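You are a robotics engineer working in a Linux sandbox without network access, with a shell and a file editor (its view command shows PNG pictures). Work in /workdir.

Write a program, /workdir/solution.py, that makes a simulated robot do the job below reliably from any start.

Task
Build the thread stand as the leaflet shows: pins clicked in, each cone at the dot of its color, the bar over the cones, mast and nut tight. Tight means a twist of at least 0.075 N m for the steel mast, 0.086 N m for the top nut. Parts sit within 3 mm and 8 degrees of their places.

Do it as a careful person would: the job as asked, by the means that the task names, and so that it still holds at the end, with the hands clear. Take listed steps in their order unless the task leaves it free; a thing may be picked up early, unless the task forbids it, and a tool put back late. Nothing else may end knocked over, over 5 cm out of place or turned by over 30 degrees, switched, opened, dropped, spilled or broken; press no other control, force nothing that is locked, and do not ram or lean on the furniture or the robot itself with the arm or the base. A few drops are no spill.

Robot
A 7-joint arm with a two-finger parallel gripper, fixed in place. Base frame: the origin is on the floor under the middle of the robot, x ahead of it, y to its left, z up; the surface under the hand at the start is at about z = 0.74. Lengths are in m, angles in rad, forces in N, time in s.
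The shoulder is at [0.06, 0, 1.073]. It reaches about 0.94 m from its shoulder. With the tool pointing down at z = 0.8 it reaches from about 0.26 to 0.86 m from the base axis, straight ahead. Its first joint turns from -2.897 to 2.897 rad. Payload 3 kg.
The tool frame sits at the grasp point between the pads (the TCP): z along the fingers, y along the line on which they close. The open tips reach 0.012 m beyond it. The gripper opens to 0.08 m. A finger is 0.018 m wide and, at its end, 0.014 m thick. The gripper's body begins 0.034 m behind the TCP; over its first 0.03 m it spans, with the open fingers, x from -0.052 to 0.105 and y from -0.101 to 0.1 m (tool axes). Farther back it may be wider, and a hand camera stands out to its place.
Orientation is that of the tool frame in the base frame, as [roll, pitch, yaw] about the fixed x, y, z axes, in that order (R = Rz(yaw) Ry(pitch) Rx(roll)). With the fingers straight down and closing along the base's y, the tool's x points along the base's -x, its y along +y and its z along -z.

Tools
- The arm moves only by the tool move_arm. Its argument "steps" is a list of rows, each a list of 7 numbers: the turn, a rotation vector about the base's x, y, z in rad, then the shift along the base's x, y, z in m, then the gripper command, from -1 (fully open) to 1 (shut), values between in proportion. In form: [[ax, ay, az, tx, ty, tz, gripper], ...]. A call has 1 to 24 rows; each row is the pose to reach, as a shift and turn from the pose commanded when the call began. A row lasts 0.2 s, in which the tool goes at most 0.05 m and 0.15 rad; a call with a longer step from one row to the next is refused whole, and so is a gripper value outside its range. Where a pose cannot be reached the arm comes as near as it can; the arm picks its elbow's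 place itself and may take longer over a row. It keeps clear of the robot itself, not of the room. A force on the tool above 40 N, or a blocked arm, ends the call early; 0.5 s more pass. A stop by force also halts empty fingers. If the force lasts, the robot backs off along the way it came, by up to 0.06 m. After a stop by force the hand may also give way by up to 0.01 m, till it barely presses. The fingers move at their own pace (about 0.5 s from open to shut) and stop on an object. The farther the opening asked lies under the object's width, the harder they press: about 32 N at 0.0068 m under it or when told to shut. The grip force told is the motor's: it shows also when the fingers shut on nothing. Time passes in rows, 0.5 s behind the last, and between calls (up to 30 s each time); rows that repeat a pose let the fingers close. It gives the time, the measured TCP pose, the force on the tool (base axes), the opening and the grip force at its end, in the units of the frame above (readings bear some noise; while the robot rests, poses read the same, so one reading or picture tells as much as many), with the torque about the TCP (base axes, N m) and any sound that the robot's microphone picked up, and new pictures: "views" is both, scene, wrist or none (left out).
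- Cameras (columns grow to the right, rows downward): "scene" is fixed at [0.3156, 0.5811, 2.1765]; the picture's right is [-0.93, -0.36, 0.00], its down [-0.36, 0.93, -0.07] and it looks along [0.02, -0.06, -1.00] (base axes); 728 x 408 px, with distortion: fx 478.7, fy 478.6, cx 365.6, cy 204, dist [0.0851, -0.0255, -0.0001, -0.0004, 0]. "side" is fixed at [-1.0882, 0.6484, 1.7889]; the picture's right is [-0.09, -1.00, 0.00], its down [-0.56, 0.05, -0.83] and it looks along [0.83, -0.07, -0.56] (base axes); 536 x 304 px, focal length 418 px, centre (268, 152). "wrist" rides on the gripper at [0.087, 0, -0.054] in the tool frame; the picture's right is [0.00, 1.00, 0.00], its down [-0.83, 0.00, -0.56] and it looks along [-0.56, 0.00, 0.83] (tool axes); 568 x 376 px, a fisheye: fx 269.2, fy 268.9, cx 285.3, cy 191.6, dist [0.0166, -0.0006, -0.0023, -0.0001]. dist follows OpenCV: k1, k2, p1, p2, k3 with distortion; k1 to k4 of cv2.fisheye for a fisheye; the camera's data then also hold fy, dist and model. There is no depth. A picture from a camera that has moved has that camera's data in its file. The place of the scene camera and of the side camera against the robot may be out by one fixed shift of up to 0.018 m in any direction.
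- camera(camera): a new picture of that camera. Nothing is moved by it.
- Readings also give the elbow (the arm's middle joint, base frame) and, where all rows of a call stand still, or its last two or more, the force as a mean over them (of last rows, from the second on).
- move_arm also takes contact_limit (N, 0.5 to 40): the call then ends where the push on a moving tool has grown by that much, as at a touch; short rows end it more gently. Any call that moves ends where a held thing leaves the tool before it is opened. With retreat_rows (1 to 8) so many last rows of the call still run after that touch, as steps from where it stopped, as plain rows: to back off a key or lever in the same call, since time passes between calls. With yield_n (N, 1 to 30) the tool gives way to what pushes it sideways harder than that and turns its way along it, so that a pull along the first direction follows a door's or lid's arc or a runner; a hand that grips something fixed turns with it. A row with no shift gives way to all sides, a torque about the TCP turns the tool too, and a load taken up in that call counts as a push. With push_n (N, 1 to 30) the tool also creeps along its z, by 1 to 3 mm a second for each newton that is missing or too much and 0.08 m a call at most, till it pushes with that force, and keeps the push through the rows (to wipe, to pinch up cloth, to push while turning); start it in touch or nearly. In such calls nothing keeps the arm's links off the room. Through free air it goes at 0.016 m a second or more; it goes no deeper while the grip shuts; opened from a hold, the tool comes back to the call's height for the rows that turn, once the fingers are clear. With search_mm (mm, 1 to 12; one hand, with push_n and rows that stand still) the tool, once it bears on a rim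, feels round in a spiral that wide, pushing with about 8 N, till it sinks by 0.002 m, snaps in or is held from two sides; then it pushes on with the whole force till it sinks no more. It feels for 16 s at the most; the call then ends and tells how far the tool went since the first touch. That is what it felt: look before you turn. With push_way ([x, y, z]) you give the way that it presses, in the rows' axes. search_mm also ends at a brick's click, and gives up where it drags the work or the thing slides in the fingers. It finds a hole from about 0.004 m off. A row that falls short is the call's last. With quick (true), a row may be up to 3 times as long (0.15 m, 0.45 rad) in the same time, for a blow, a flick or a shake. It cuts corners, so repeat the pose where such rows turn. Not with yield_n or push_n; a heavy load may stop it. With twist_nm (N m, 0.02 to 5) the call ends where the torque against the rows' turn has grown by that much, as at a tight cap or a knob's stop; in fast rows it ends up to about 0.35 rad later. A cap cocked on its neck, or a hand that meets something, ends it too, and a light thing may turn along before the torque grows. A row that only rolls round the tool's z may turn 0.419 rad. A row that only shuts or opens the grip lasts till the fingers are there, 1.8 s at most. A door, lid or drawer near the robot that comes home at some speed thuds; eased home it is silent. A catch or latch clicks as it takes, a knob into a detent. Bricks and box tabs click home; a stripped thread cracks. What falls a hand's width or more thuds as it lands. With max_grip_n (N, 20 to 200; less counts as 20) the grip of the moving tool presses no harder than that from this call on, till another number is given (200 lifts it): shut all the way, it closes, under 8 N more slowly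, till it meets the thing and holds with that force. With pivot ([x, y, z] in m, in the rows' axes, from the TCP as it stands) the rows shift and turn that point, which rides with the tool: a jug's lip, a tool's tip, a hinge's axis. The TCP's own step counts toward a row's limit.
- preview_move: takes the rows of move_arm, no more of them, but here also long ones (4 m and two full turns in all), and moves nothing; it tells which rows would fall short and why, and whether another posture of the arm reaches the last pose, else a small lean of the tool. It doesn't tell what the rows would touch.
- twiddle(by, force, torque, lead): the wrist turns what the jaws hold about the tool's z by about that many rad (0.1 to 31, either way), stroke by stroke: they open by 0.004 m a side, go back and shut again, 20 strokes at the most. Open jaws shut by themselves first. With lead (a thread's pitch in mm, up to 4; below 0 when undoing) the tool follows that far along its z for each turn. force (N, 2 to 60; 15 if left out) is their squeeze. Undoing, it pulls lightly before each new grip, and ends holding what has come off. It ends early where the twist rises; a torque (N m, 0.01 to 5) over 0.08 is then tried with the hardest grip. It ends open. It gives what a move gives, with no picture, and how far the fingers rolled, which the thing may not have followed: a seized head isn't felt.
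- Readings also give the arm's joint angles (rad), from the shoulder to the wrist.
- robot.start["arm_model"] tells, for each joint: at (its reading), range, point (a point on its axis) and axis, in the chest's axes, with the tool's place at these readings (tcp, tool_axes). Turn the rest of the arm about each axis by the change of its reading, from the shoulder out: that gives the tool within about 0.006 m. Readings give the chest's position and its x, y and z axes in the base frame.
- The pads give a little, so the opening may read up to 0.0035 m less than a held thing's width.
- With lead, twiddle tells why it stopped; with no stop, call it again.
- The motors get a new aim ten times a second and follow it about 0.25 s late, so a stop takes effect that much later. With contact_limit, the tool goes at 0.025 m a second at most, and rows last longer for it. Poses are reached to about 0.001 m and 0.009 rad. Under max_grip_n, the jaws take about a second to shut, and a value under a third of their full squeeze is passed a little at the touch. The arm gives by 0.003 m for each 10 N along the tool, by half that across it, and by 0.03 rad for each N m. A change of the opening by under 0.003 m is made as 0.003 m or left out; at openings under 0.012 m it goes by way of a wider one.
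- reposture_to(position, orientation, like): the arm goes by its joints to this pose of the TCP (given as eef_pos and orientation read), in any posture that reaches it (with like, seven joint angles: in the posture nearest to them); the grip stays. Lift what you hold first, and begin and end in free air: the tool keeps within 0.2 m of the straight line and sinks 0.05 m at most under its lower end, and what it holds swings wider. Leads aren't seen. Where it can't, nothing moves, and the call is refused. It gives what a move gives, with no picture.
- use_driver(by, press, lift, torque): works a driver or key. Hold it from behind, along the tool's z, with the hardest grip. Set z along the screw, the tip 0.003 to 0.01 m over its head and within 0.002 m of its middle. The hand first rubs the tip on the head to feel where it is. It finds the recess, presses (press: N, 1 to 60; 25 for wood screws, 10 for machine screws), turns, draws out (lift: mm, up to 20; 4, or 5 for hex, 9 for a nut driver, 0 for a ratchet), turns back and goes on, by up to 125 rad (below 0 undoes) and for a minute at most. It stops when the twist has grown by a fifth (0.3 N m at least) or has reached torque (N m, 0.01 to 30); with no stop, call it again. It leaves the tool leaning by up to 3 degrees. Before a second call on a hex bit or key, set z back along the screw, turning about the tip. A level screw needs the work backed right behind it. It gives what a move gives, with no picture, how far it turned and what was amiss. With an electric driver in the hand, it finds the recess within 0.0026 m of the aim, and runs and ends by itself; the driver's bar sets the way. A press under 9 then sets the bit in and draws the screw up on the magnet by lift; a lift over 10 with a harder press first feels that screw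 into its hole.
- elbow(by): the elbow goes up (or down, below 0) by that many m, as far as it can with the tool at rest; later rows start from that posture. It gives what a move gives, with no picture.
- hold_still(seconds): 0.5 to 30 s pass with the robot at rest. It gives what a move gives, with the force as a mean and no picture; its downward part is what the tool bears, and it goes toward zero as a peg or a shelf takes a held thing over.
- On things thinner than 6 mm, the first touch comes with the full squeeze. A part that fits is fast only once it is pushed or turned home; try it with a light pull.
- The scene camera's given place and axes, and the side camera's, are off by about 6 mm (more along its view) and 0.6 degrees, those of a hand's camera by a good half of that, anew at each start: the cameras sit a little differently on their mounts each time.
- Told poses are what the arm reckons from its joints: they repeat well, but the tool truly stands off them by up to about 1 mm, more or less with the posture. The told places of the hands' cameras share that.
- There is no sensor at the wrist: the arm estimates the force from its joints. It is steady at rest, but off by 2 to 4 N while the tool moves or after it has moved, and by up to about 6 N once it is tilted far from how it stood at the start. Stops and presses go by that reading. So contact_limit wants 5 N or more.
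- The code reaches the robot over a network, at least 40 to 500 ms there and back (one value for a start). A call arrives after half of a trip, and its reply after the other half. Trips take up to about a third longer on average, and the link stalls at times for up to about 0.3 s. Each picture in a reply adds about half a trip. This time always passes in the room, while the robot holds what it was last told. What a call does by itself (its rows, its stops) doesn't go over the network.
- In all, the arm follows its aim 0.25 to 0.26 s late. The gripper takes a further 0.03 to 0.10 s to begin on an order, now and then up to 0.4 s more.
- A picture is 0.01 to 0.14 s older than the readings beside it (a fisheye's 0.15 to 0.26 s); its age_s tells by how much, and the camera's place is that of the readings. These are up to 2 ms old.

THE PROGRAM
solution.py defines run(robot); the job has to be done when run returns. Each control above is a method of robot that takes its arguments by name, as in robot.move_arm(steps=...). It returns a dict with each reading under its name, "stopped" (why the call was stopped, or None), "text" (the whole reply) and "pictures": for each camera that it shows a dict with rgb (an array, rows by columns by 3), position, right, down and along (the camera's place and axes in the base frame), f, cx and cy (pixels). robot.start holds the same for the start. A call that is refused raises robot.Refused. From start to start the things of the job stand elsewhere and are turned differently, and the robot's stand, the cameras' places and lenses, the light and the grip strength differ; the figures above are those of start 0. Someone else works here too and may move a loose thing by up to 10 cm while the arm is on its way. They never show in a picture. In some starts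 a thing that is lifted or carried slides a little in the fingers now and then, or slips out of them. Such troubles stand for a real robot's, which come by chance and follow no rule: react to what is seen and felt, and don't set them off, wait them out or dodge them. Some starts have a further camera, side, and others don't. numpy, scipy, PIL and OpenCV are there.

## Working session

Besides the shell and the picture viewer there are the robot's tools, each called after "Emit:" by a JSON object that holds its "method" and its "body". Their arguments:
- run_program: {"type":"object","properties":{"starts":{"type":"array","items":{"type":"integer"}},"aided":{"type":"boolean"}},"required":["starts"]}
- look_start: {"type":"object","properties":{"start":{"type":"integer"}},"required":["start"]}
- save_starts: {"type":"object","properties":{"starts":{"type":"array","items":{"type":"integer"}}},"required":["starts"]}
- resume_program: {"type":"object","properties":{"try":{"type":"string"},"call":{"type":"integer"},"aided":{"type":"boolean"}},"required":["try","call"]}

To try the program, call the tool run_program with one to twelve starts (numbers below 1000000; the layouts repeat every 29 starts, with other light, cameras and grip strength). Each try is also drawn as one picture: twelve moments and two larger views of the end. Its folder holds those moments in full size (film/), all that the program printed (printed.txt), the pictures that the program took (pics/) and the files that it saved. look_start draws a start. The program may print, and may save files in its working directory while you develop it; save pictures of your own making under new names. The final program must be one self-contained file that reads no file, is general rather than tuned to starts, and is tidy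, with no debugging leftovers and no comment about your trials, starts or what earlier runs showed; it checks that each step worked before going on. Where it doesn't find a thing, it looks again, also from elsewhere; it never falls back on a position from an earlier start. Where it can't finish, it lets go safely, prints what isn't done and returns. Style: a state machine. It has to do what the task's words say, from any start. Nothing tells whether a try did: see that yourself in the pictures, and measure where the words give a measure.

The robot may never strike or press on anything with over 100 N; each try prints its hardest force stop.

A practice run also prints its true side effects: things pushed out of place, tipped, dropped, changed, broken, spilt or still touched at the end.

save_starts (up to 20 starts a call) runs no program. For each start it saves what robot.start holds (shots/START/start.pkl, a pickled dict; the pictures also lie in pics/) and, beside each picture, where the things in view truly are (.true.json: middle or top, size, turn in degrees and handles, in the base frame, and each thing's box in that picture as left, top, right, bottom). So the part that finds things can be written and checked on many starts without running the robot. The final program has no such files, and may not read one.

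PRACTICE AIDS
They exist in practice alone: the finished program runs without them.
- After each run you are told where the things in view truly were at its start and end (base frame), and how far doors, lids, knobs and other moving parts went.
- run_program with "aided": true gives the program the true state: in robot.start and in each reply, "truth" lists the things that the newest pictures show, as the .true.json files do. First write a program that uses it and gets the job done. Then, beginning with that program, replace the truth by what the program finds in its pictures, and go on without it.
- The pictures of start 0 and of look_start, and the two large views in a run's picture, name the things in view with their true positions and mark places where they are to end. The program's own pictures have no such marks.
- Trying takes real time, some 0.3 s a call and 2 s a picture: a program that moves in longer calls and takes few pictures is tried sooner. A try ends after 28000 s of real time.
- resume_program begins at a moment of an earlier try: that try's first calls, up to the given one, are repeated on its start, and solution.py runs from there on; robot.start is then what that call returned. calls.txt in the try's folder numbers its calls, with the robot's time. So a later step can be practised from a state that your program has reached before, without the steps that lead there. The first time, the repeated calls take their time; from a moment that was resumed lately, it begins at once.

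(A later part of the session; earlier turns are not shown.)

```bash
cd /workdir && cat src/d_seek.py && cat src/g_scene.py
```

```text
# ---------------------------------------------------------------- parts that have fallen

def tinted(part, colours):
    """From 0 to 1: how much the colours are those of the part."""
    light, warmth, redness = np.moveaxis(colours, -1, 0)
    if part.kind == "cone":
        return ramp(np.linalg.norm((colours - part.colour) * [0.3, 1, 1], axis=-1), 0.6, 0.4)
    if part.kind in ("pad", "nut"):
        return ramp(redness, 0.25, 0.45) * ramp(warmth - redness, 0.35, 0.2)
    return ramp(light, -1.1, -0.8) * ramp(warmth, 0.05, 0.12) * ramp(warmth, 0.6, 0.45) * ramp(np.abs(redness - 0.1), 0.2, 0.12)


def outline(kind, centres, axes, camera):
    """Points round a part's outline as the camera would see it, and the way outward at each.

    First come pairs along the sides, then two pairs where the sides would run on, then the two ends.
    """
    length = HEIGHT[kind]
    heights = np.r_[np.linspace(0.002, length - 0.002, 5 + int(min(length, 0.11) / 0.012)), -0.015, length + 0.015]
    across = unit(np.cross(axes, centres - camera))
    points, normals = [], []
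    for height, side in itertools.product(heights, (-1, 1)):
        radius = np.interp(np.clip(height, 0.12 * length, 0.88 * length) if height % length != height else height, *PROFILE[kind])
        points.append(centres + (height - length / 2) * axes + side * radius * across)
        normals.append(side * across)
    for end, radius in ((-1, PROFILE[kind][1][0]), (1, PROFILE[kind][1][-1])):
        hub = centres + end * length / 2 * axes
        ray = unit(hub - camera)
        along = (axes * ray).sum(-1, keepdims=True)
        for cosine, sine in heading(np.array([0.5, 1.05, np.pi / 2, np.pi - 1.05, np.pi - 0.5])):
            points.append(hub + radius * (cosine * across - end * np.sign(along) * sine * np.cross(across, axes)))
            normals.append(unit(np.abs(along) * cosine * across + end * sine * unit(axes - along * ray)))
    return np.array(points), np.array(normals)


def outline_evidence(view, part, centres, axes, blur):
    """How well the view shows the part in each of the poses, from 0 to 1; NaN where it is out of sight."""
    points, normals = outline(part.kind, centres, axes, view.position)
    reach = np.maximum(blur, 0.005 * np.linalg.norm(points - view.position, axis=-1, keepdims=True))
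    inner, outer, beyond = view.sample(points + np.multiply.outer([-1, 1, 3], reach * normals))
    step, slope = (np.tanh(np.linalg.norm((outer - other) * [1, 2, 1], axis=-1) / 0.4) for other in (inner, beyond))
    edge = step - 0.6 * slope
    shown, edge = np.isfinite(edge).mean(0), np.nan_to_num(edge)
    own, running_on = np.r_[edge[:-14], edge[-10:]], np.maximum(edge[-14:-10], 0)
    core = centres + np.multiply.outer(np.linspace(-0.3, 0.3, 5) * HEIGHT[part.kind], axes)
    tint = (np.nan_to_num(tinted(part, view.sample(core)), nan=0.5) * view.changed(core)).mean(0)
    return np.where(shown > 0.6, tint * (own.mean(0) / np.maximum(shown, 0.8) - 0.5 * running_on.mean(0)), np.nan)


def pose_evidence(views, part, centres, axes, blur):
    """The mean evidence in the better half of the views that have the part in sight, three at least."""
    evidence = np.array([outline_evidence(view, part, centres, axes, blur) for view in views])
    count = np.maximum((np.isfinite(evidence).sum(0) + 1) // 2, 3)
    best_first = -np.sort(-np.nan_to_num(evidence), 0)
    return (best_first * (np.arange(len(views))[:, None] < count)).sum(0) / count


def underside(kind, rise):
    """How far a part reaches below its middle, when its axis has this upward share."""
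    heights, radii = np.array(PROFILE[kind])
    return (np.multiply.outer(rise, HEIGHT[kind] / 2 - heights)
            + np.multiply.outer(np.sqrt(np.maximum(1 - rise ** 2, 0)), radii)).max(-1)


def resting_poses(kind, places, count, random):
    """Some poses (middles, axes) in which a part could have come to rest at the places."""
    heights, radii = PROFILE[kind]
    lying = np.pi / 2 + np.arctan2(radii[0] - np.interp(0.85 * heights[-1], heights, radii), 0.85 * heights[-1])
    leans = [np.full(count, lying), random.normal(lying, 0.25, count), random.uniform(0, np.pi, count), np.zeros(count)]
    leans = np.choose(random.choice(4, count, p=[0.45, 0.25, 0.2, 0.1]), leans)
    axes = lift(np.sin(leans)[:, None] * heading(random.uniform(-np.pi, np.pi, count)), np.cos(leans))
    return random.choice(places, count) + np.outer(underside(kind, axes[:, 2]), UP), axes


def fit_outline(views, part, centres, axes, allowed, random):
    """Breeds the poses that match the views best. Gives pairs (evidence, part), one for each place, the best first."""
    kind = part.kind
    for blur, kept, spread in ((0.0025, 150, 0.004), (0.0025, 100, 0.003), (0.002, 60, 0.002), (0.0015, 40, 0.002),
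                               (0.001, 30, 0.001), (0.0, 20, 0.001), (0.0, 20, 0.0005), (0.0, 20, 0.0003), (0.0, 20, 0.0)):
        free = allowed(centres, axes)
        if not free.any():
            return []
        centres, axes = centres[free], axes[free]
        evidence = np.concatenate([pose_evidence(views, part, centres[first:first + 5000], axes[first:first + 5000], blur)
                                   for first in range(0, len(centres), 5000)])
        chosen = []
        for index in np.argsort(-evidence)[:2000]:
            rivals = (np.linalg.norm(centres[chosen] - centres[index], axis=1) < 0.02) & (axes[chosen] @ axes[index] > 0)
            if len(chosen) < kept and rivals.sum() < (kept // 10 if spread else 1):
                chosen.append(index)
        if not spread:
            break
        noise = random.normal(size=(2, len(chosen), 3000 // kept, 3)) * random.uniform(0, spread, (len(chosen), 3000 // kept, 1))
        noise[:, :, 0] = 0.0
        centres, axes = centres[chosen, None], axes[chosen, None]
        centres = (centres + noise[0] + noise[0, ..., :1] * axes * HEIGHT[kind] / 0.04).reshape(-1, 3)
        axes = unit(axes + noise[1] / max(HEIGHT[kind] / 2, RADIUS[kind]))
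        axes[:, 1::10] *= -1
        axes = axes.reshape(-1, 3)
    found = []
    for index in chosen:
        foot, (x, y, z) = centres[index] - HEIGHT[kind] / 2 * axes[index], axes[index]
        found.append((evidence[index], replace(part, xy=foot[:2], foot=foot[2], yaw=np.arctan2(y, x), lean=np.arccos(z))))
    return found

# ---------------------------------------------------------------- what is where

class Scene:
    """The map of the table, and what the pictures say about it."""

    def __init__(self):
        self.mount = np.zeros(6)    # the camera's calibration
        self.table = self.white = self.dots = None      # colours
        self.base = self.rack = self.leaflet = None
        self.loose = []             # parts that are still to be taken, and the spare cones
        self.fitted = []            # (kind, station) of what is on the base
        self.missed = []            # things that a single view failed to show
        self.outline = None         # of the table top

    def open_places(self, kind):
        return sorted((x for x in PLACES[kind] if (kind, x) not in self.fitted), key=abs)

    @property
    def step(self):
        """The kind of part that the leaflet asks for next."""
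        return next((kind for kind in ORDER if self.open_places(kind)), None)

    def seated(self, kind, station):
        return Thing(kind, self.base.at(station), self.base.yaw, HANDLING[kind].seat)

    def things(self, but=None, but_station=None):
        standing = [thing for thing in (self.base, self.rack, self.leaflet, *self.loose) if thing and thing is not but]
        return standing + [self.seated(kind, x) for kind, x in self.fitted if x != but_station]

    def obstacles(self, but=None, but_station=None):
        return cloud(self.things(but, but_station))

    def candidates(self, kind, station):
        """The loose parts that would do for the station."""
        things = [thing for thing in self.loose if thing.kind == kind]
        if kind != "cone" or not things:
            return things
        best = min(things, key=lambda cone: colour_gap(cone.colour, self.dots[station]))
        return [best] if colour_gap(best.colour, self.dots[station]) < 0.3 else []

    def wanted(self, thing):
        """Whether the loose thing is one of the parts that go on the stand."""
        return any(thing in self.candidates(thing.kind, x) for x in self.open_places(thing.kind))

    def ahead(self, kind):
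        """The scene as it will be when the turn of this kind of part comes."""
        earlier, scene = ORDER[:ORDER.index(kind)], copy.copy(self)
        scene.fitted = self.fitted + [(step, x) for step in earlier for x in self.open_places(step)]
        scene.loose = [thing for thing in self.loose if thing.kind not in earlier or not self.wanted(thing)]
        return scene

    # ---- the base

    def landmarks(self):
        """The points by which the base can be told."""
        holes = [lift(self.base.at(x), PLATE) for x in self.open_places("pin")]
        return holes + [lift(self.base.at(x, DOT_OFFSET), PLATE) for x in STATIONS]

    def marks(self, view, base, reach):
        return base_marks(view, base, reach, self.open_places("pin"))

    def track_base(self, view):
        """Brings the base's place up to date from the marks in the view. False if they aren't there."""
        marks = self.marks(view, self.base, 0.006)
        fitted = fit_rigid(self.base, marks)
        shifts = np.array([xy - self.base.at(*own) for own, xy in marks]).reshape(-1, 2)
        DBG('  base', len(marks), np.r_[(fitted.xy - self.base.xy) * 1e3, np.degrees(wrap(fitted.yaw - self.base.yaw))] if fitted else (shifts * 1e3).round(1).tolist())
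        turn = wrap(fitted.yaw - self.base.yaw) if fitted else 0.0
        if abs(turn) > np.radians(1):
            self.base = fitted
        elif fitted or len(marks) >= 2 and np.ptp(shifts, axis=0).max() < 0.0015:
            self.base = replace(self.base, xy=self.base.xy + np.median(shifts, 0), yaw=self.base.yaw + 0.2 * turn)
        else:
            return len(marks) == 1 and np.linalg.norm(shifts) < 0.0015
        return True

    def measure_base(self, views, base):
        for reach in (0.012, 0.004):
            base = base and fit_rigid(base, [mark for view in views for mark in self.marks(view, base, reach)])
        return base

    def find_base(self, views):
        base = find_long(Plan(views, PLATE), "base", least=0.08)
        return base and orient_base(views, base)

    def calibrate(self, views, base):
        calibration = calibrate(views, base, self.mount)
        if not calibration:
            raise Setback("the camera could not be calibrated on the base")
        self.mount, self.base = calibration
        self.white = plate_colour(views, self.base, 0.09, 0.03)
        self.dots = {x: plate_colour(views, self.base, x, DOT_OFFSET) - self.white for x in STATIONS}

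    # ---- the other things

    def map(self, views):
        """Finds everything on the table anew."""
        base = self.measure_base(views, self.base) or self.measure_base(views, self.find_base(views))
        if not base:
            raise Setback("the base is not to be seen")
        self.base = base
        top = Plan(views, TABLE)
        self.outline = table_outline(top)
        self.leaflet = find_long(top, "leaflet", [base]) or self.leaflet
        rack = find_long(Plan(views, TABLE + HEIGHT["rack"] / 2), "rack")
        if rack and not (self.rack and np.abs(self.rack.own(rack.at(np.array([-0.1, 0.1])))[:, 1]).max() < 0.008
                         and np.linalg.norm(rack.xy - self.rack.xy) < 0.01):
            self.rack = rack
        bar = find_long(Plan(views, TABLE + HEIGHT["bar"]), "bar", [base]) if self.open_places("bar") else None
        self.loose = [bar] if bar else []
        if self.rack and self.open_places("pin"):
            self.rack, rods = find_rods(views, self.rack, bool(self.open_places("mast")))
            self.loose += rods
        large = [thing for thing in (base, self.rack, self.leaflet, bar) if thing]
        for kind in ("cone", "pad", "holder", "nut"):
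            margin = RADIUS[kind] + (0.002 if kind == "pad" else -0.006)
            for thing in find_round(views, kind):
                crowded = any(np.linalg.norm(thing.xy - other.xy) < RADIUS[other.kind] + 0.008
                              for other in self.loose if other.kind in SIGHT_HEIGHT)
                if not crowded and not any(other.covers(thing.xy, margin) for other in large):
                    self.loose.append(thing)
        for thing in self.loose:
            if thing.kind == "cone":
                thing.colour = yarn_colour(views, thing) - self.white
        self.account_for_fallen(views)

    def account_for_fallen(self, views):
        """A part that fell may have slid down a pin; a pad may also lie askew on something."""
        kind = self.step
        if kind not in ("pad", "holder", "cone"):
            return
        for x in self.open_places(kind):
            missing = len(self.candidates(kind, x)) < (1 if kind == "cone" else len(self.open_places(kind)))
            if missing and sum(self.sits(view, kind, x) for view in views) >= 2:
                self.fitted.append((kind, x))
        if len(self.candidates("pad", None)) < len(self.open_places("pad")):
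            pad = find_felt(views, [thing for thing in self.things() if thing.kind in ("pad", "cone", "nut")])
            self.loose += [pad] if pad else []

    def vacant(self, points):
        """For each point, whether no known thing is there."""
        free = points[:, 2] > self.floor(points[:, :2], 0.001)
        for thing in self.things():
            if thing.kind in PROFILE:
                ends = thing.on_axis([0.0, HEIGHT[thing.kind]])
                free &= cylinder_gap(points, *ends, RADIUS[thing.kind]) > 0.002
            elif thing.kind in ("leaflet", "bar"):
                height = 1.0 if thing.kind == "leaflet" else HEIGHT["bar"]
                free &= ~thing.covers(points[:, :2], 0.001) | (np.abs(points[:, 2] - thing.foot - height / 2) > height / 2 + 0.002)
        return free

    def traces(self, views, part):
        """Places that have the part's colour now, and did not look so when the table was first seen."""
        low, high = self.outline.min((0, 1)), self.outline.max((0, 1))
        xy = np.dstack(np.meshgrid(*map(np.arange, low, high, [0.003] * 2))).reshape(-1, 2)
        xy = xy[[cv2.pointPolygonTest(self.outline, place, True) > 0.01 for place in xy.tolist()]]
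        places = lift(xy, self.floor(xy))
        points = places + min(RADIUS[part.kind], 0.01) * UP
        colours = np.array([view.sample(points) for view in views if view.earlier])
        votes = (np.nan_to_num(tinted(part, colours)) * [view.changed(points) for view in views if view.earlier]).sum(0)
        return places[(votes > np.maximum(1.5, 0.25 * np.isfinite(colours[..., 0]).sum(0))) & self.vacant(points)]

    def seek(self, views, part):
        """Pairs (evidence, part) for the poses in which a missing part seems to lie, the likeliest first."""
        places = self.traces(views, part)
        DBG('  seek', part.kind, len(places))
        if not len(places):
            return []
        return self.fit(views, part, places, 15000)

    def fit(self, views, part, places, count):
        """Pairs (evidence, part) for the poses at these places that the views bear out, the likeliest first."""
        def allowed(centres, axes):
            belly = np.interp(HEIGHT[part.kind] / 2, *PROFILE[part.kind]) * np.linalg.norm(axes[:, :2], axis=1)
            lowest = [centres + share * HEIGHT[part.kind] * axes - np.outer(belly, UP) for share in (-0.3, 0.0, 0.3)]
            return (np.all([point[:, 2] > self.floor(point[:, :2], -0.004) - 0.003 for point in lowest], 0)
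                    & (centres[:, 2] - underside(part.kind, axes[:, 2]) > TABLE - 0.002)
                    & (tree.query(centres[:, :2])[0] < 0.006) & self.vacant(centres))

        tree, random = KDTree(places[:, :2]), np.random.default_rng(len(places))
        centres, axes = resting_poses(part.kind, places, count, random)
        if part.fallen:
            centres[:500] = part.on_axis(HEIGHT[part.kind] / 2) + random.normal(0, 0.002, (500, 3))
            axes[:500] = np.outer(random.choice([-1, 1], 500), part.axis)
        return fit_outline(views, part, centres, axes, allowed, random)

    def refit(self, views, part):
        """The best pair (evidence, part) near where a fallen part seemed to be."""
        steps = np.arange(-0.024, 0.025, 0.003)
        xy = part.on_axis(HEIGHT[part.kind] / 2)[:2] + np.dstack(np.meshgrid(steps, steps)).reshape(-1, 2)
        return self.fit(views, part, lift(xy, self.floor(xy)), 10000)

    def floor(self, xy, margin=0.0):
        """The height of what a part would stand on there."""
        on_rack = self.rack.covers(xy, margin) if self.rack else False
        return np.where(on_rack, RACK, np.where(self.base.covers(xy, margin), PLATE, TABLE))

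    def sits(self, view, kind, station):
        """Whether the view shows a part of this kind in its place on the base."""
        part = self.seated(kind, station)
        if kind in ROD_IN_RACK:
            evidence = rod_evidence([view], part.xy[None], RADIUS[kind], PLATE + 0.015, part.top - 0.025)[0]
            DBG('  rod stands', evidence)
            return evidence > 0.15
        if kind == "bar":
            return self.bar_skew(view) is not None
        if kind == "pad":
            xy = find_spot(view, part.xy, part.foot + 0.004, RADIUS["pad"], 0.008, REDNESS)
        elif kind == "holder":
            toward = unit(view.position[:2] - part.xy)
            arc = np.array([turn2(angle) @ toward for angle in (-0.7, 0.0, 0.7)])
            felt, cover = view.sample(lift(part.xy + np.multiply.outer([0.023, 0.011], arc), part.foot))[..., 2]
            if np.isfinite(felt).all(): DBG('  holder', felt, cover)
            return bool(np.median(felt) > 0.35 and np.all(np.abs(cover) < 0.25))
        else:
            xy = measure_round(view, part)
        if xy is not None: DBG('  sits', (xy - part.xy) * 1e3)
        return xy is not None and np.linalg.norm(xy - part.xy) < 0.003

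    def bar_skew(self, view):
        """How far the bar on the mast is turned from the row of cones, or None if it doesn't show there."""
        for turn in (0.0, 0.1, -0.1, 0.2, -0.2, 0.3, -0.3):
            bar = Thing("bar", self.base.xy, self.base.yaw + turn, HANDLING["bar"].seat)
            bar = fit_rigid(bar, bar_marks(view, bar, 0.008))
            if bar and np.linalg.norm(bar.xy - self.base.xy) < 0.004:
                return wrap(bar.yaw - self.base.yaw)
        return None

    def shows(self, view, point, thing):
        return faces(view, point) and in_sight(view.position, point, self.obstacles(but=thing), 0.02)

    def gone(self, view, thing):
        """Whether the view shows that the thing is no longer where the map has it."""
        if thing.kind in SIGHT_HEIGHT:
            return (faces(view, lift(thing.xy + 0.03 * circle(8), thing.top))
                    and self.shows(view, lift(thing.xy, thing.top), thing)
                    and measure_round(view, thing) is None and not sightings(view, thing.kind, thing.xy, 0.008))
        if thing.kind == "bar":
            places = thing.at(np.array([-0.135, -0.09, 0.09, 0.135]))
        elif thing.kind == "rack":
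            places = thing.at(0.095 * np.array([1, 1, -1, -1]), 0.018 * np.array([1, -1, -1, 1]))
        else:
            return False
        shown = [point for point in lift(places, thing.top) if self.shows(view, point, thing)]
        return len(shown) >= 2 and (material(thing.kind, view.sample(np.array(shown))) < 0.1).sum() >= 2

    def check(self, view):
        """Raises a setback if something has been moved, unless a survey has already disproved that."""
        for thing in self.things():
            disproved = any(np.linalg.norm(thing.xy - other.xy) < 0.012 for other in self.missed)
            if thing.foot == TABLE and not disproved and self.gone(view, thing):
                self.missed.append(thing)
                raise Setback(f"a {thing.kind} is no longer where it was")

    def on_table(self, thing):
        corners = thing.at(np.array([-0.14, 0.14])) if thing.kind == "bar" else [thing.xy]
        return all(cv2.pointPolygonTest(self.outline, xy.tolist(), True) > 0.045 for xy in corners)

    def free_spots(self, thing):
        """The round thing as it would stand at each place with room round it, the nearest first."""
        steps, others = np.arange(-0.5, 0.5, 0.03), self.obstacles(but=thing)
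        shifts = sorted(np.dstack(np.meshgrid(steps, steps)).reshape(-1, 2), key=np.linalg.norm)
        moved = [replace(thing, xy=thing.xy + shift) for shift in shifts]
        return [spot for spot in moved if self.on_table(spot) and room(spot, others) > 0.022]

    def slides(self, thing, longest):
        """The thing as it would stand after each straight slide that meets nothing, the shortest first."""
        others = self.obstacles(but=thing)
        walls = others[others[:, 2] > (TABLE if thing.foot == TABLE else thing.top + 0.004)]
        needed = min(0.003, room(thing, walls) - 0.0005)
        ways = list(circle(16))
        for length in np.arange(0.01, longest + 0.005, 0.01):
            ways = [way for way in ways if room(replace(thing, xy=thing.xy + length * way), walls) > needed]
            moved = [replace(thing, xy=thing.xy + length * way, foot=TABLE) for way in ways]
            if round(100 * length) % 3 == 0:
                yield from (spot for spot in moved if self.on_table(spot) and room(spot, others) > 0.003)
```

```bash
cd /workdir && cat src/e_plan.py && cat src/f_arm.py
```

```text
# ---------------------------------------------------------------- keeping clear

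def slab(thing, length, width, z):
    along, across = np.meshgrid(*[np.linspace(-side / 2, side / 2, int(side / 0.009) + 2) for side in (length, width)])
    return lift(thing.at(along, across).reshape(-1, 2), z)


def balls(thing):
    """The thing as balls (x, y, z, radius), for the planner to keep clear of."""
    def column(low, high, radius, step):
        heights = np.arange(low, high + 1e-6, step)
        return np.c_[np.tile(thing.xy, (len(heights), 1)), heights, np.broadcast_to(radius, len(heights))]

    def rim(radius, z):
        return np.c_[lift(thing.xy + (radius - 0.002) * circle(16), z - 0.002), np.full(16, 0.002)]

    kind = thing.kind
    if kind == "leaflet":
        length, height = LEAFLET_SIZE
        along, up = np.meshgrid(np.linspace(-length / 2, length / 2, 22), np.linspace(0, height, 16))
        back, z = up * np.sin(LEAFLET_LEAN), TABLE + up * np.cos(LEAFLET_LEAN)
        face = lift(thing.at(along, back + 0.004), z).reshape(-1, 3)
        prop = lift(thing.at(along, 2 * back.max() - back), z)[::2, ::3].reshape(-1, 3)
        return np.c_[np.r_[face, prop], np.full(len(face) + len(prop), 0.013)]
    if kind in SIZE:
        points = slab(thing, *SIZE[kind], thing.top - 0.001)
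        return np.c_[points, np.full(len(points), 0.001)]
    if kind in ("pin", "mast"):
        return column(thing.top - 0.004 * int(HEIGHT[kind] / 0.004), thing.top - 0.004, RADIUS[kind], 0.004)
    if kind == "cone":
        body = column(thing.foot + 0.015, thing.foot + 0.085, np.linspace(0.026, 0.0205, 8), 0.01)
        return np.r_[body, rim(0.0185, thing.top - 0.010), rim(0.011, thing.top)]
    middle_ball = column(thing.top - 0.002, thing.top - 0.002, 0.002, 1.0)
    if kind == "holder":
        return np.r_[middle_ball, rim(0.011, thing.top), rim(0.0145, thing.foot + 0.014)]
    return np.r_[middle_ball, rim(RADIUS[kind], thing.top), rim(RADIUS[kind] / 2, thing.top)]


def cloud(things):
    return np.concatenate([np.zeros((0, 4))] + [balls(thing) for thing in things])


def room(thing, obstacles):
    """The least gap between a round part or the bar and the obstacles, seen from above."""
    own = np.abs(thing.own(obstacles[:, :2]))
    if thing.kind == "bar":
        gaps = np.linalg.norm(np.maximum(own - np.array(SIZE["bar"]) / 2, 0), axis=1)
    else:
        gaps = np.linalg.norm(own, axis=1) - RADIUS[thing.kind]
    return (gaps - obstacles[:, 3]).min()


def cylinder_gap(points, start, end, radius):
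    axis = unit(end - start)
    offset = points - (start + end) / 2
    along = offset @ axis
    out = np.stack([np.sqrt(np.maximum((offset ** 2).sum(1) - along ** 2, 0)) - radius,
                    np.abs(along) - np.linalg.norm(end - start) / 2])
    return np.linalg.norm(np.maximum(out, 0), axis=0) + np.minimum(out.max(0), 0)


def box_gap(points, boxes):
    out = np.abs(points[:, None] - boxes.mean(2)) - np.ptp(boxes, axis=2) / 2
    return (np.linalg.norm(np.maximum(out, 0), axis=-1) + np.minimum(out.max(-1), 0)).min(1)


def hand_boxes(opening):
    """Palm, the box behind it, the camera with its stalk, and the fingers: ranges in tool axes."""
    boxes = [[(-0.023, 0.023), (-0.104, 0.104), (-0.070, -0.034)],
             [(-0.031, 0.031), (-0.104, 0.104), (-0.125, -0.070)],
             [(-0.052, -0.023), (-0.021, 0.021), (-0.085, -0.034)],
             [(0.066, 0.106), (-0.021, 0.021), (-0.080, -0.034)],
             [(0.023, 0.080), (-0.012, 0.012), (-0.100, -0.055)]]
    for side in (-1, 1):
        for thickness, span in ((0.014, (-0.006, 0.012)), (0.020, (-0.013, -0.006)), (0.027, (-0.034, -0.013))):
            boxes.append([(-0.010, 0.010), sorted(side * (opening / 2 + np.array([0, thickness]))), span])
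    return np.array(boxes)


def fingertip(tilt):
    """The lowest point of the fingers, in the tool's frame."""
    return np.array([0.009 * np.sign(tilt), 0.0, 0.012])


@dataclass(frozen=True)
class Pose:
    position: np.ndarray
    yaw: float
    tilt: float = 0.0

    @property
    def axes(self):
        return pointing(self.yaw, self.tilt)

    def at_height(self, z):
        return replace(self, position=lift(self.position[:2], z))


@dataclass
class Load:
    """A part in the hand: its underside's middle and its axes, both in the tool's frame."""
    kind: str
    foot: np.ndarray
    axes: np.ndarray
    retries: int = 0

    def gap(self, points):
        own = (points - self.foot) @ self.axes
        if self.kind == "bar":
            half = np.array(SIZE["bar"]) / 2
            return box_gap(own, np.array([[(-half[0], half[0]), (-half[1], half[1]), (0, HEIGHT["bar"])]]))
        return cylinder_gap(own, np.zeros(3), UP * HEIGHT[self.kind], RADIUS[self.kind])


@dataclass
class Posture:
    wrist: np.ndarray
    forearm: np.ndarray     # its axis
    outward: np.ndarray     # from the wrist to the hand's axis
    stretch: float          # from the shoulder to the wrist
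    roll: float             # of the last joint


def in_sight(camera, point, obstacles, margin=0.008):
    """Whether nothing stands between the camera and the point."""
    higher = obstacles[obstacles[:, 2] > point[2] + 0.005]
    return bool(np.all(cylinder_gap(higher[:, :3], point, camera, margin) > higher[:, 3]))


def would_see(pose, point, obstacles, load=None):
    """Whether the hand camera would have the point in plain view from the pose."""
    own = (point - pose.position) @ pose.axes
    x, y, z = CAMERA_AXES @ (own - CAMERA_AT)
    camera = pose.position + pose.axes @ CAMERA_AT
    return (abs(x) < 0.75 * z and -0.62 * z < y < 0.15 * z
            and np.linalg.norm((point - camera)[:2]) < camera[2] - point[2]
            and not (load and load.gap(np.linspace(CAMERA_AT, own, 40)).min() < 0.006)
            and in_sight(camera, point, obstacles))


class Planner:
    """Knows the arm's shape, and finds poses and ways that keep it clear of the things."""

    UPPER_ARM, FOREARM, FOREARM_BEND = 0.3266, 0.3928, 0.212
    WRIST_OFFSET, HAND_LENGTH, FULL_STRETCH = 0.088, 0.207, 0.714
    CARRY_ABOVE = TABLE + HEIGHT["cone"] + 0.015
    TILTS = np.radians([-45, -40, -35, -30, -25, -20, -16, -12, -8, -4, 0, 4, 8, 12, 16, 20, 26])
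    YAWS = np.radians(np.arange(0, 360, 10))

    def __init__(self, start):
        model = start["arm_model"]
        self.shoulder = np.array(start["chest position"]) + np.array(model["point"][1]) @ np.array(start["chest axes"])
        self.roll_range = model["range"][6]
        self.daring = 0.0           # how much of its margin the hand gives up, where there is no other way

    def polar(self, xy):
        x, y = xy[:2] - self.shoulder[:2]
        return np.hypot(x, y), np.arctan2(y, x)

    def cartesian(self, radius, azimuth, z):
        return lift(self.shoulder[:2] + radius * heading(azimuth), z)

    def roll(self, angle):
        """The angle as the last joint would read it."""
        centre = np.mean(self.roll_range)
        return centre + wrap(angle - centre)

    def posture(self, pose):
        """How the arm stands at the pose with its elbow up, or None if that is out of reach."""
        x, y, z = pose.axes.T
        forearm = unit(lift(heading(self.polar(pose.position)[1]), -0.3))
        for _ in range(5):
            outward = unit(forearm - z * (forearm @ z))
            wrist = pose.position - self.HAND_LENGTH * z - self.WRIST_OFFSET * outward
            stretch = np.linalg.norm(wrist - self.shoulder)
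            line = (wrist - self.shoulder) / stretch
            cosine = (stretch ** 2 + self.FOREARM ** 2 - self.UPPER_ARM ** 2) / (2 * stretch * self.FOREARM)
            bend = np.arccos(np.clip(cosine, -1, 1)) + self.FOREARM_BEND
            forearm = line * np.cos(bend) - unit(UP - line * line[2]) * np.sin(bend)
        if not 0.24 < stretch < self.FULL_STRETCH or forearm @ z > np.cos(0.35):
            return None
        return Posture(wrist, forearm, outward, stretch, self.roll(np.arctan2(outward @ y, -outward @ x)))

    def suits(self, pose, spare_roll=0.0):
        """Whether the pose is in reach, with the last joint well inside its range."""
        posture = self.posture(pose)
        return bool(posture) and self.roll_range[0] + 0.3 < posture.roll < self.roll_range[1] - 0.4 - spare_roll

    def clearance(self, pose, obstacles, opening, load=None):
        """The least gap between the robot (with its load) and the obstacles; -1 if out of reach."""
        posture = self.posture(pose)
        if posture is None:
            return -1.0
        wrist, forearm, outward = posture.wrist, posture.forearm, posture.outward
        axes, boxes = pose.axes, hand_boxes(opening)
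        tool, left = axes[:, 2], unit(np.cross(forearm, axes[:, 2]))
        lowest = pose.position[2] + boxes[:5].mean(2) @ axes[2] - np.ptp(boxes[:5], axis=2) / 2 @ np.abs(axes[2])
        gaps = [0.05, lowest.min() - TABLE]
        column = np.c_[np.tile(self.shoulder[:2], (8, 1)), np.linspace(TABLE, 1.2, 8), np.full(8, 0.14)]
        near = np.r_[obstacles[np.linalg.norm(obstacles[:, :3] - pose.position, axis=1) < 0.27], column]
        own = (near[:, :3] - pose.position) @ axes
        gaps.append((box_gap(own, boxes) - near[:, 3]).min())
        if load:
            gaps.append((load.gap(own) - near[:, 3]).min())
        tall = obstacles[obstacles[:, 2] > min(wrist[2], pose.position[2] + 0.12) - 0.11]
        if len(tall):
            lobe = axes @ np.array([-0.04, -0.04, 0.0])
            links = [(pose.position - 0.10 * tool, pose.position - 0.29 * tool, 0.045),
                     (pose.position - 0.10 * tool + lobe, pose.position - 0.14 * tool + lobe, 0.032),
                     (wrist, wrist + self.WRIST_OFFSET * outward, 0.054),
                     (wrist - 0.065 * left, wrist + 0.14 * left, 0.062),
                     (wrist + 0.085 * left, wrist - 0.2 * forearm + 0.04 * left, 0.055),
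                     (wrist - 0.08 * forearm, wrist - 0.40 * forearm, 0.070)]
            gaps += [(cylinder_gap(tall[:, :3], *link) - tall[:, 3]).min() for link in links]
        return min(gaps)

    def sweep(self, start, goal):
        """Closely spaced poses from start to goal, on an arc round the robot."""
        def numbers(pose):
            (radius, azimuth), posture = self.polar(pose.position), self.posture(pose)
            roll = posture.roll if posture else self.roll(azimuth - pose.yaw)
            return np.array([radius, azimuth, pose.position[2], roll + wrap(azimuth - pose.yaw - roll), pose.tilt])

        a, b = numbers(start), numbers(goal)
        change = np.abs(b - a)
        length = np.linalg.norm(change[:3] * [1, max(a[0], b[0]), 1])
        turn = np.hypot(abs((b - a)[1] - (b - a)[3]), change[4])
        count = max(1, int(np.ceil(max(length / 0.015, turn / 0.06))))
        return [Pose(self.cartesian(*row[:3]), row[1] - row[3], row[4]) for row in np.linspace(a, b, count + 1)[1:]]

    def within_reach(self, pose):
        """The pose, drawn in toward the robot (or out from it) as far as is needed to reach it."""
        radius, azimuth = self.polar(pose.position)
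        for shift in np.arange(0, 0.3, 0.01) * np.sign(0.5 - radius):
            moved = replace(pose, position=self.cartesian(radius + shift, azimuth, pose.position[2]))
            if self.posture(moved):
                return moved
        return None

    def ceiling(self, pose, z):
        """The pose, raised straight toward z as far as the arm reaches."""
        heights = [*np.arange(pose.position[2], z, 0.01), z]
        return pose.at_height(max([pose.position[2]] + [h for h in heights if self.posture(pose.at_height(h))]))

    def route(self, start, goal, obstacles, opening, load=None):
        """Legs from start to goal: straight up, across at the lowest safe height, straight down."""
        def climb(pose, z, inside):
            radius, azimuth = self.polar(pose.position)
            return [self.ceiling(pose, z),
                    self.within_reach(replace(pose, position=self.cartesian(min(radius, inside), azimuth, z)))]

        hang = HANDLING[load.kind].hold_at if load else 0.015
        lowest = max(start.position[2], goal.position[2], self.CARRY_ABOVE + hang)
        options = sorted(itertools.product(np.arange(0, 0.3, 0.03), (1.0, 0.62, 0.52, 0.42)),
                         key=lambda option: option[0] + 0.15 * (1 - option[1]))
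        for rise, inside in options:
            corners = [*climb(start, lowest + rise, inside), *climb(goal, lowest + rise, inside)[::-1]]
            if any(corner is None for corner in corners):
                continue
            ends = [self.clearance(corner, obstacles, opening, load) for corner in (corners[0], corners[3])]
            legs = [self.sweep(a, b) for a, b in zip([start] + corners, corners + [goal])]
            needed = (min(0.018, ends[0] - 0.002), 0.018, min(0.018, ends[1] - 0.002))
            if all(self.clearance(pose, obstacles, opening, load) > max(least, 0.003)
                   for leg, least in zip(legs[1:4], needed) for pose in leg[::-2]):
                return legs
        raise Setback("no free way for the arm")

    def viewpoint(self, point, grip, z, slant, aside, obstacles, opening, load=None):
        """A free pose at height z or above, turned like the grip, whose camera faces the point; or None."""
        camera = grip.axes @ CAMERA_AT
        back = (z + camera[2] - point[2]) * np.tan(slant + grip.tilt)
        xy = point[:2] - back * heading(grip.yaw) - camera[:2] + aside * grip.axes[:2, 1]
        for height in np.arange(z, z + 0.2, 0.02):
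            pose = self.within_reach(replace(grip, position=lift(xy, height)))
            if pose and self.clearance(pose, obstacles, opening, load) > 0.012:
                return pose
        return None

    def merit(self, pose, obstacles, opening, headroom, spare_roll=0.0):
        """From 0 to 1: how freely the hand stands at the pose and can rise from it."""
        if not self.suits(pose, spare_roll) or not self.posture(pose.at_height(pose.position[2] + headroom)):
            return 0.0
        gap, posture = self.clearance(pose, obstacles, opening) + self.daring, self.posture(pose)
        comfort = 1 - 0.03 * abs(posture.roll + 0.4) - 0.3 * ramp(posture.stretch, 0.68, 0.71)
        return comfort * np.tanh(gap / 0.012) if gap > 0.002 else 0.0

    def grips(self, point, yaws, obstacles, opening, headroom, spare_roll=0.0, insets=(0.0,)):
        """For each tilt, the best way to stand at the point, or short of it by an inset: (merit, pose)."""
        best = []
        for tilt in self.TILTS:
            z = max(point[2], TABLE + 0.0013 + 0.012 * np.cos(tilt) + 0.009 * abs(np.sin(tilt)))
            options = []
            for inset, yaw in itertools.product(insets, yaws):
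                pose = Pose(lift(point[:2] - inset * np.sign(tilt) * heading(yaw), z), yaw, tilt)
                options.append(((1 - 50 * inset) * self.merit(pose, obstacles, opening, headroom, spare_roll), pose))
            best.append(best_of(options))
        return best

    def touches(self, points, obstacles):
        """The best few poses that have the fingertips on one of the points."""
        options = []
        for point, tilt in itertools.product(points, self.TILTS):
            poses = [Pose(point - pointing(yaw, tilt) @ fingertip(tilt), yaw, tilt) for yaw in self.YAWS]
            options.append(best_of((self.merit(pose, obstacles, DRAG_OPENING, 0.03) / (1 + 0.3 * abs(tilt)), pose)
                                   for pose in poses))
        return ranked(options)[:16]

    def stroke(self, starts, shift, obstacles, opening):
        """The two ends of a free, level stroke by the shift from one of the poses, or None."""
        for start in starts:
            way = [replace(start, position=start.position + lift(share * shift, 0.0)) for share in np.linspace(0, 1, 7)]
            if all(self.merit(pose, obstacles, opening, 0.03) > 0.2 for pose in way):
                return start, way[-1]
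        return None

# ---------------------------------------------------------------- moving the arm

class Arm:
    """Moves the tool to absolute poses, by keeping track of the pose last commanded."""

    FELL_SHORT = "the arm fell short"

    def __init__(self, robot):
        self.robot = robot
        self.opening = 0.08
        self.sounds = ""
        self.read(robot.start)
        self.aim_at_reading()

    def read(self, reply):
        self.reply = reply
        self.position = np.array(reply["eef_pos"], float)
        self.axes = Rotation.from_euler("xyz", reply["orientation"]).as_matrix()
        self.width = reply["gripper_width"]
        self.joints = np.array(reply["joint angles"], float)
        self.sounds += str(reply.get("heard") or "")
        return reply

    def clicked(self):
        return "snap" in self.sounds or "click" in self.sounds

    def aim_at_reading(self):
        self.aim, self.aim_axes = self.position, self.axes

    def astray(self):
        turn = Rotation.from_matrix(self.aim_axes @ self.axes.T).magnitude()
        return "out of reach" in self.reply["text"] or np.linalg.norm(self.aim - self.position) > 0.02 or turn > 0.08

    @property
    def pose(self):
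        x, y, _ = self.axes.T
        yaw = np.arctan2(-y[0], y[1])
        return Pose(self.position, yaw, np.arctan2(-x[2], -x[:2] @ heading(yaw)))

    def run(self, frames, step=0.04, views="none", **options):
        """Goes through the frames (position, axes) in rows of at most step. Returns why it stopped early, or None."""
        path = [(self.aim, self.aim_axes)]
        for position, axes in frames:
            start, start_axes = path[-1]
            turn = Rotation.from_matrix(axes @ start_axes.T).as_rotvec()
            count = max(1, int(np.ceil(max(np.linalg.norm(position - start) / step, np.linalg.norm(turn) / 0.14))))
            path += [(start + share * (position - start), Rotation.from_rotvec(share * turn).as_matrix() @ start_axes)
                     for share in np.arange(1, count + 1) / count]
        for first in range(1, len(path), 21):
            part = path[first:first + 21]
            rows = [[*Rotation.from_matrix(axes @ self.aim_axes.T).as_rotvec(), *(position - self.aim),
                     1 - self.opening / 0.04] for position, axes in part]
            shown = views if first + 21 >= len(path) else "none"
            reply = self.read(self.robot.move_arm(steps=np.array(rows).tolist(), views=shown, **options))
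            self.aim, self.aim_axes = part[-1]
            stopped = reply["stopped"] or ("push_n" not in options and self.astray() and self.FELL_SHORT)
            if stopped == self.FELL_SHORT: DBG('   ** short', PIC(), (self.aim - self.position) * 1e3, Rotation.from_matrix(self.aim_axes @ self.axes.T).as_rotvec(), len(rows), reply['text'][:150].replace('\n', ' '))
            if stopped or "push_n" in options:
                self.aim_at_reading()
            if stopped:
                return stopped
        return None

    def line(self, position=None, axes=None, rest=0, **options):
        """Goes straight to a position and turns to the axes, then rests for so many rows."""
        frame = (self.aim if position is None else position, self.aim_axes if axes is None else axes)
        return self.run([frame] * (1 + rest), **options)

    def shift(self, dz, **options):
        """Goes up or down by dz."""
        return self.line(self.aim + dz * UP, **options)

    def withdraw(self):
        """Lifts the open hand a little, which also lets go of any push that the arm still kept up."""
        self.shift(0.018, step=0.01, rest=2)
        self.aim_at_reading()

    def follow(self, legs, **options):
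        """Follows a route's legs, with a short halt at each corner."""
        frames = []
        for leg in legs:
            last = frames[-1] if frames else (self.aim, self.aim_axes)
            if len(leg) > 1 or np.linalg.norm(leg[0].position - last[0]) > 0.002:
                poses = [leg[0], *leg[1:-1:2], leg[-1], leg[-1]]
                frames += [(pose.position, pose.axes) for pose in poses]
        goal = legs[-1][-1]
        return self.run(frames + [(goal.position, goal.axes)] * 2, **options)

    def set_jaws(self, opening, rest=2, **options):
        """Felt gives way in jerks, each of which ends the call, so the order is repeated till it is carried out."""
        self.opening = opening
        for _ in range(4):
            if not self.line(rest=rest, **options):
                break

    def steer(self, point, target, axes, heights, **options):
        """Lowers a point of the tool (in its frame) over the target, through the heights.

        The joints stick a little, so each step takes up what the readings show is still amiss. The force
        estimate jumps at times, so a stop counts only when it comes again at the same step.
        """
        for index, z in enumerate(heights):
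            gain = 1.0 if index == 0 else 0.8
            for _ in range(2):
                turn = Rotation.from_matrix(axes @ self.axes.T).as_rotvec() * (gain if index < 2 else 0.0)
                turned = Rotation.from_rotvec(turn).as_matrix()
                error = lift(target, z) - (self.position + turned @ self.axes @ point)
                stopped = self.line(self.aim + error * [gain, gain, 1.0], turned @ self.aim_axes,
                                    step=0.015, rest=1, **options)
                if not stopped:
                    break
                DBG('   ** steer', index, PIC(), self.reply['ft_force'], stopped[:90])
            if stopped:
                return stopped
        return None

    def turn_about(self, xy, angle, **options):
        """Swings the tool round the upright line through xy."""
        centre = lift(xy, 0.0)
        turns = Rotation.from_rotvec(np.outer(np.linspace(0, angle, int(abs(angle) / 0.12) + 2)[1:], UP)).as_matrix()
        return self.run([(centre + turn @ (self.aim - centre), turn @ self.aim_axes) for turn in turns], **options)

    def twiddle(self, by, pitch):
        """Screws what the jaws hold. Returns how far the fingers rolled, and whether it came tight."""
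        reply = self.read(self.robot.twiddle(by=by, force=15, torque=TIGHT, lead=pitch * np.sign(by)))
        self.aim_at_reading()
        self.opening = self.width
        return abs(reply["fingers rolled"]), "torque asked for" in (reply["stopped"] or "")

    def raise_elbow(self):
        self.read(self.robot.elbow(by=0.3))

    def twisted(self):
        """Whether the upper arm has wound itself far from its plain posture."""
        return abs(self.joints[2]) > 1.05

    def straighten(self, pose):
        """Goes by the joints to a pose that faces away from the robot, in the plain posture."""
        orientation = Rotation.from_matrix(pose.axes).as_euler("xyz")
        try:
            self.read(self.robot.reposture_to(position=pose.position.tolist(), orientation=orientation.tolist(),
                                              like=[float(pose.yaw), 0.2, 0.0, 1.6, 0.0, 1.3, 0.0]))
        except self.robot.Refused:
            DBG('   ** refused')
            self.raise_elbow()
        self.aim_at_reading()
```

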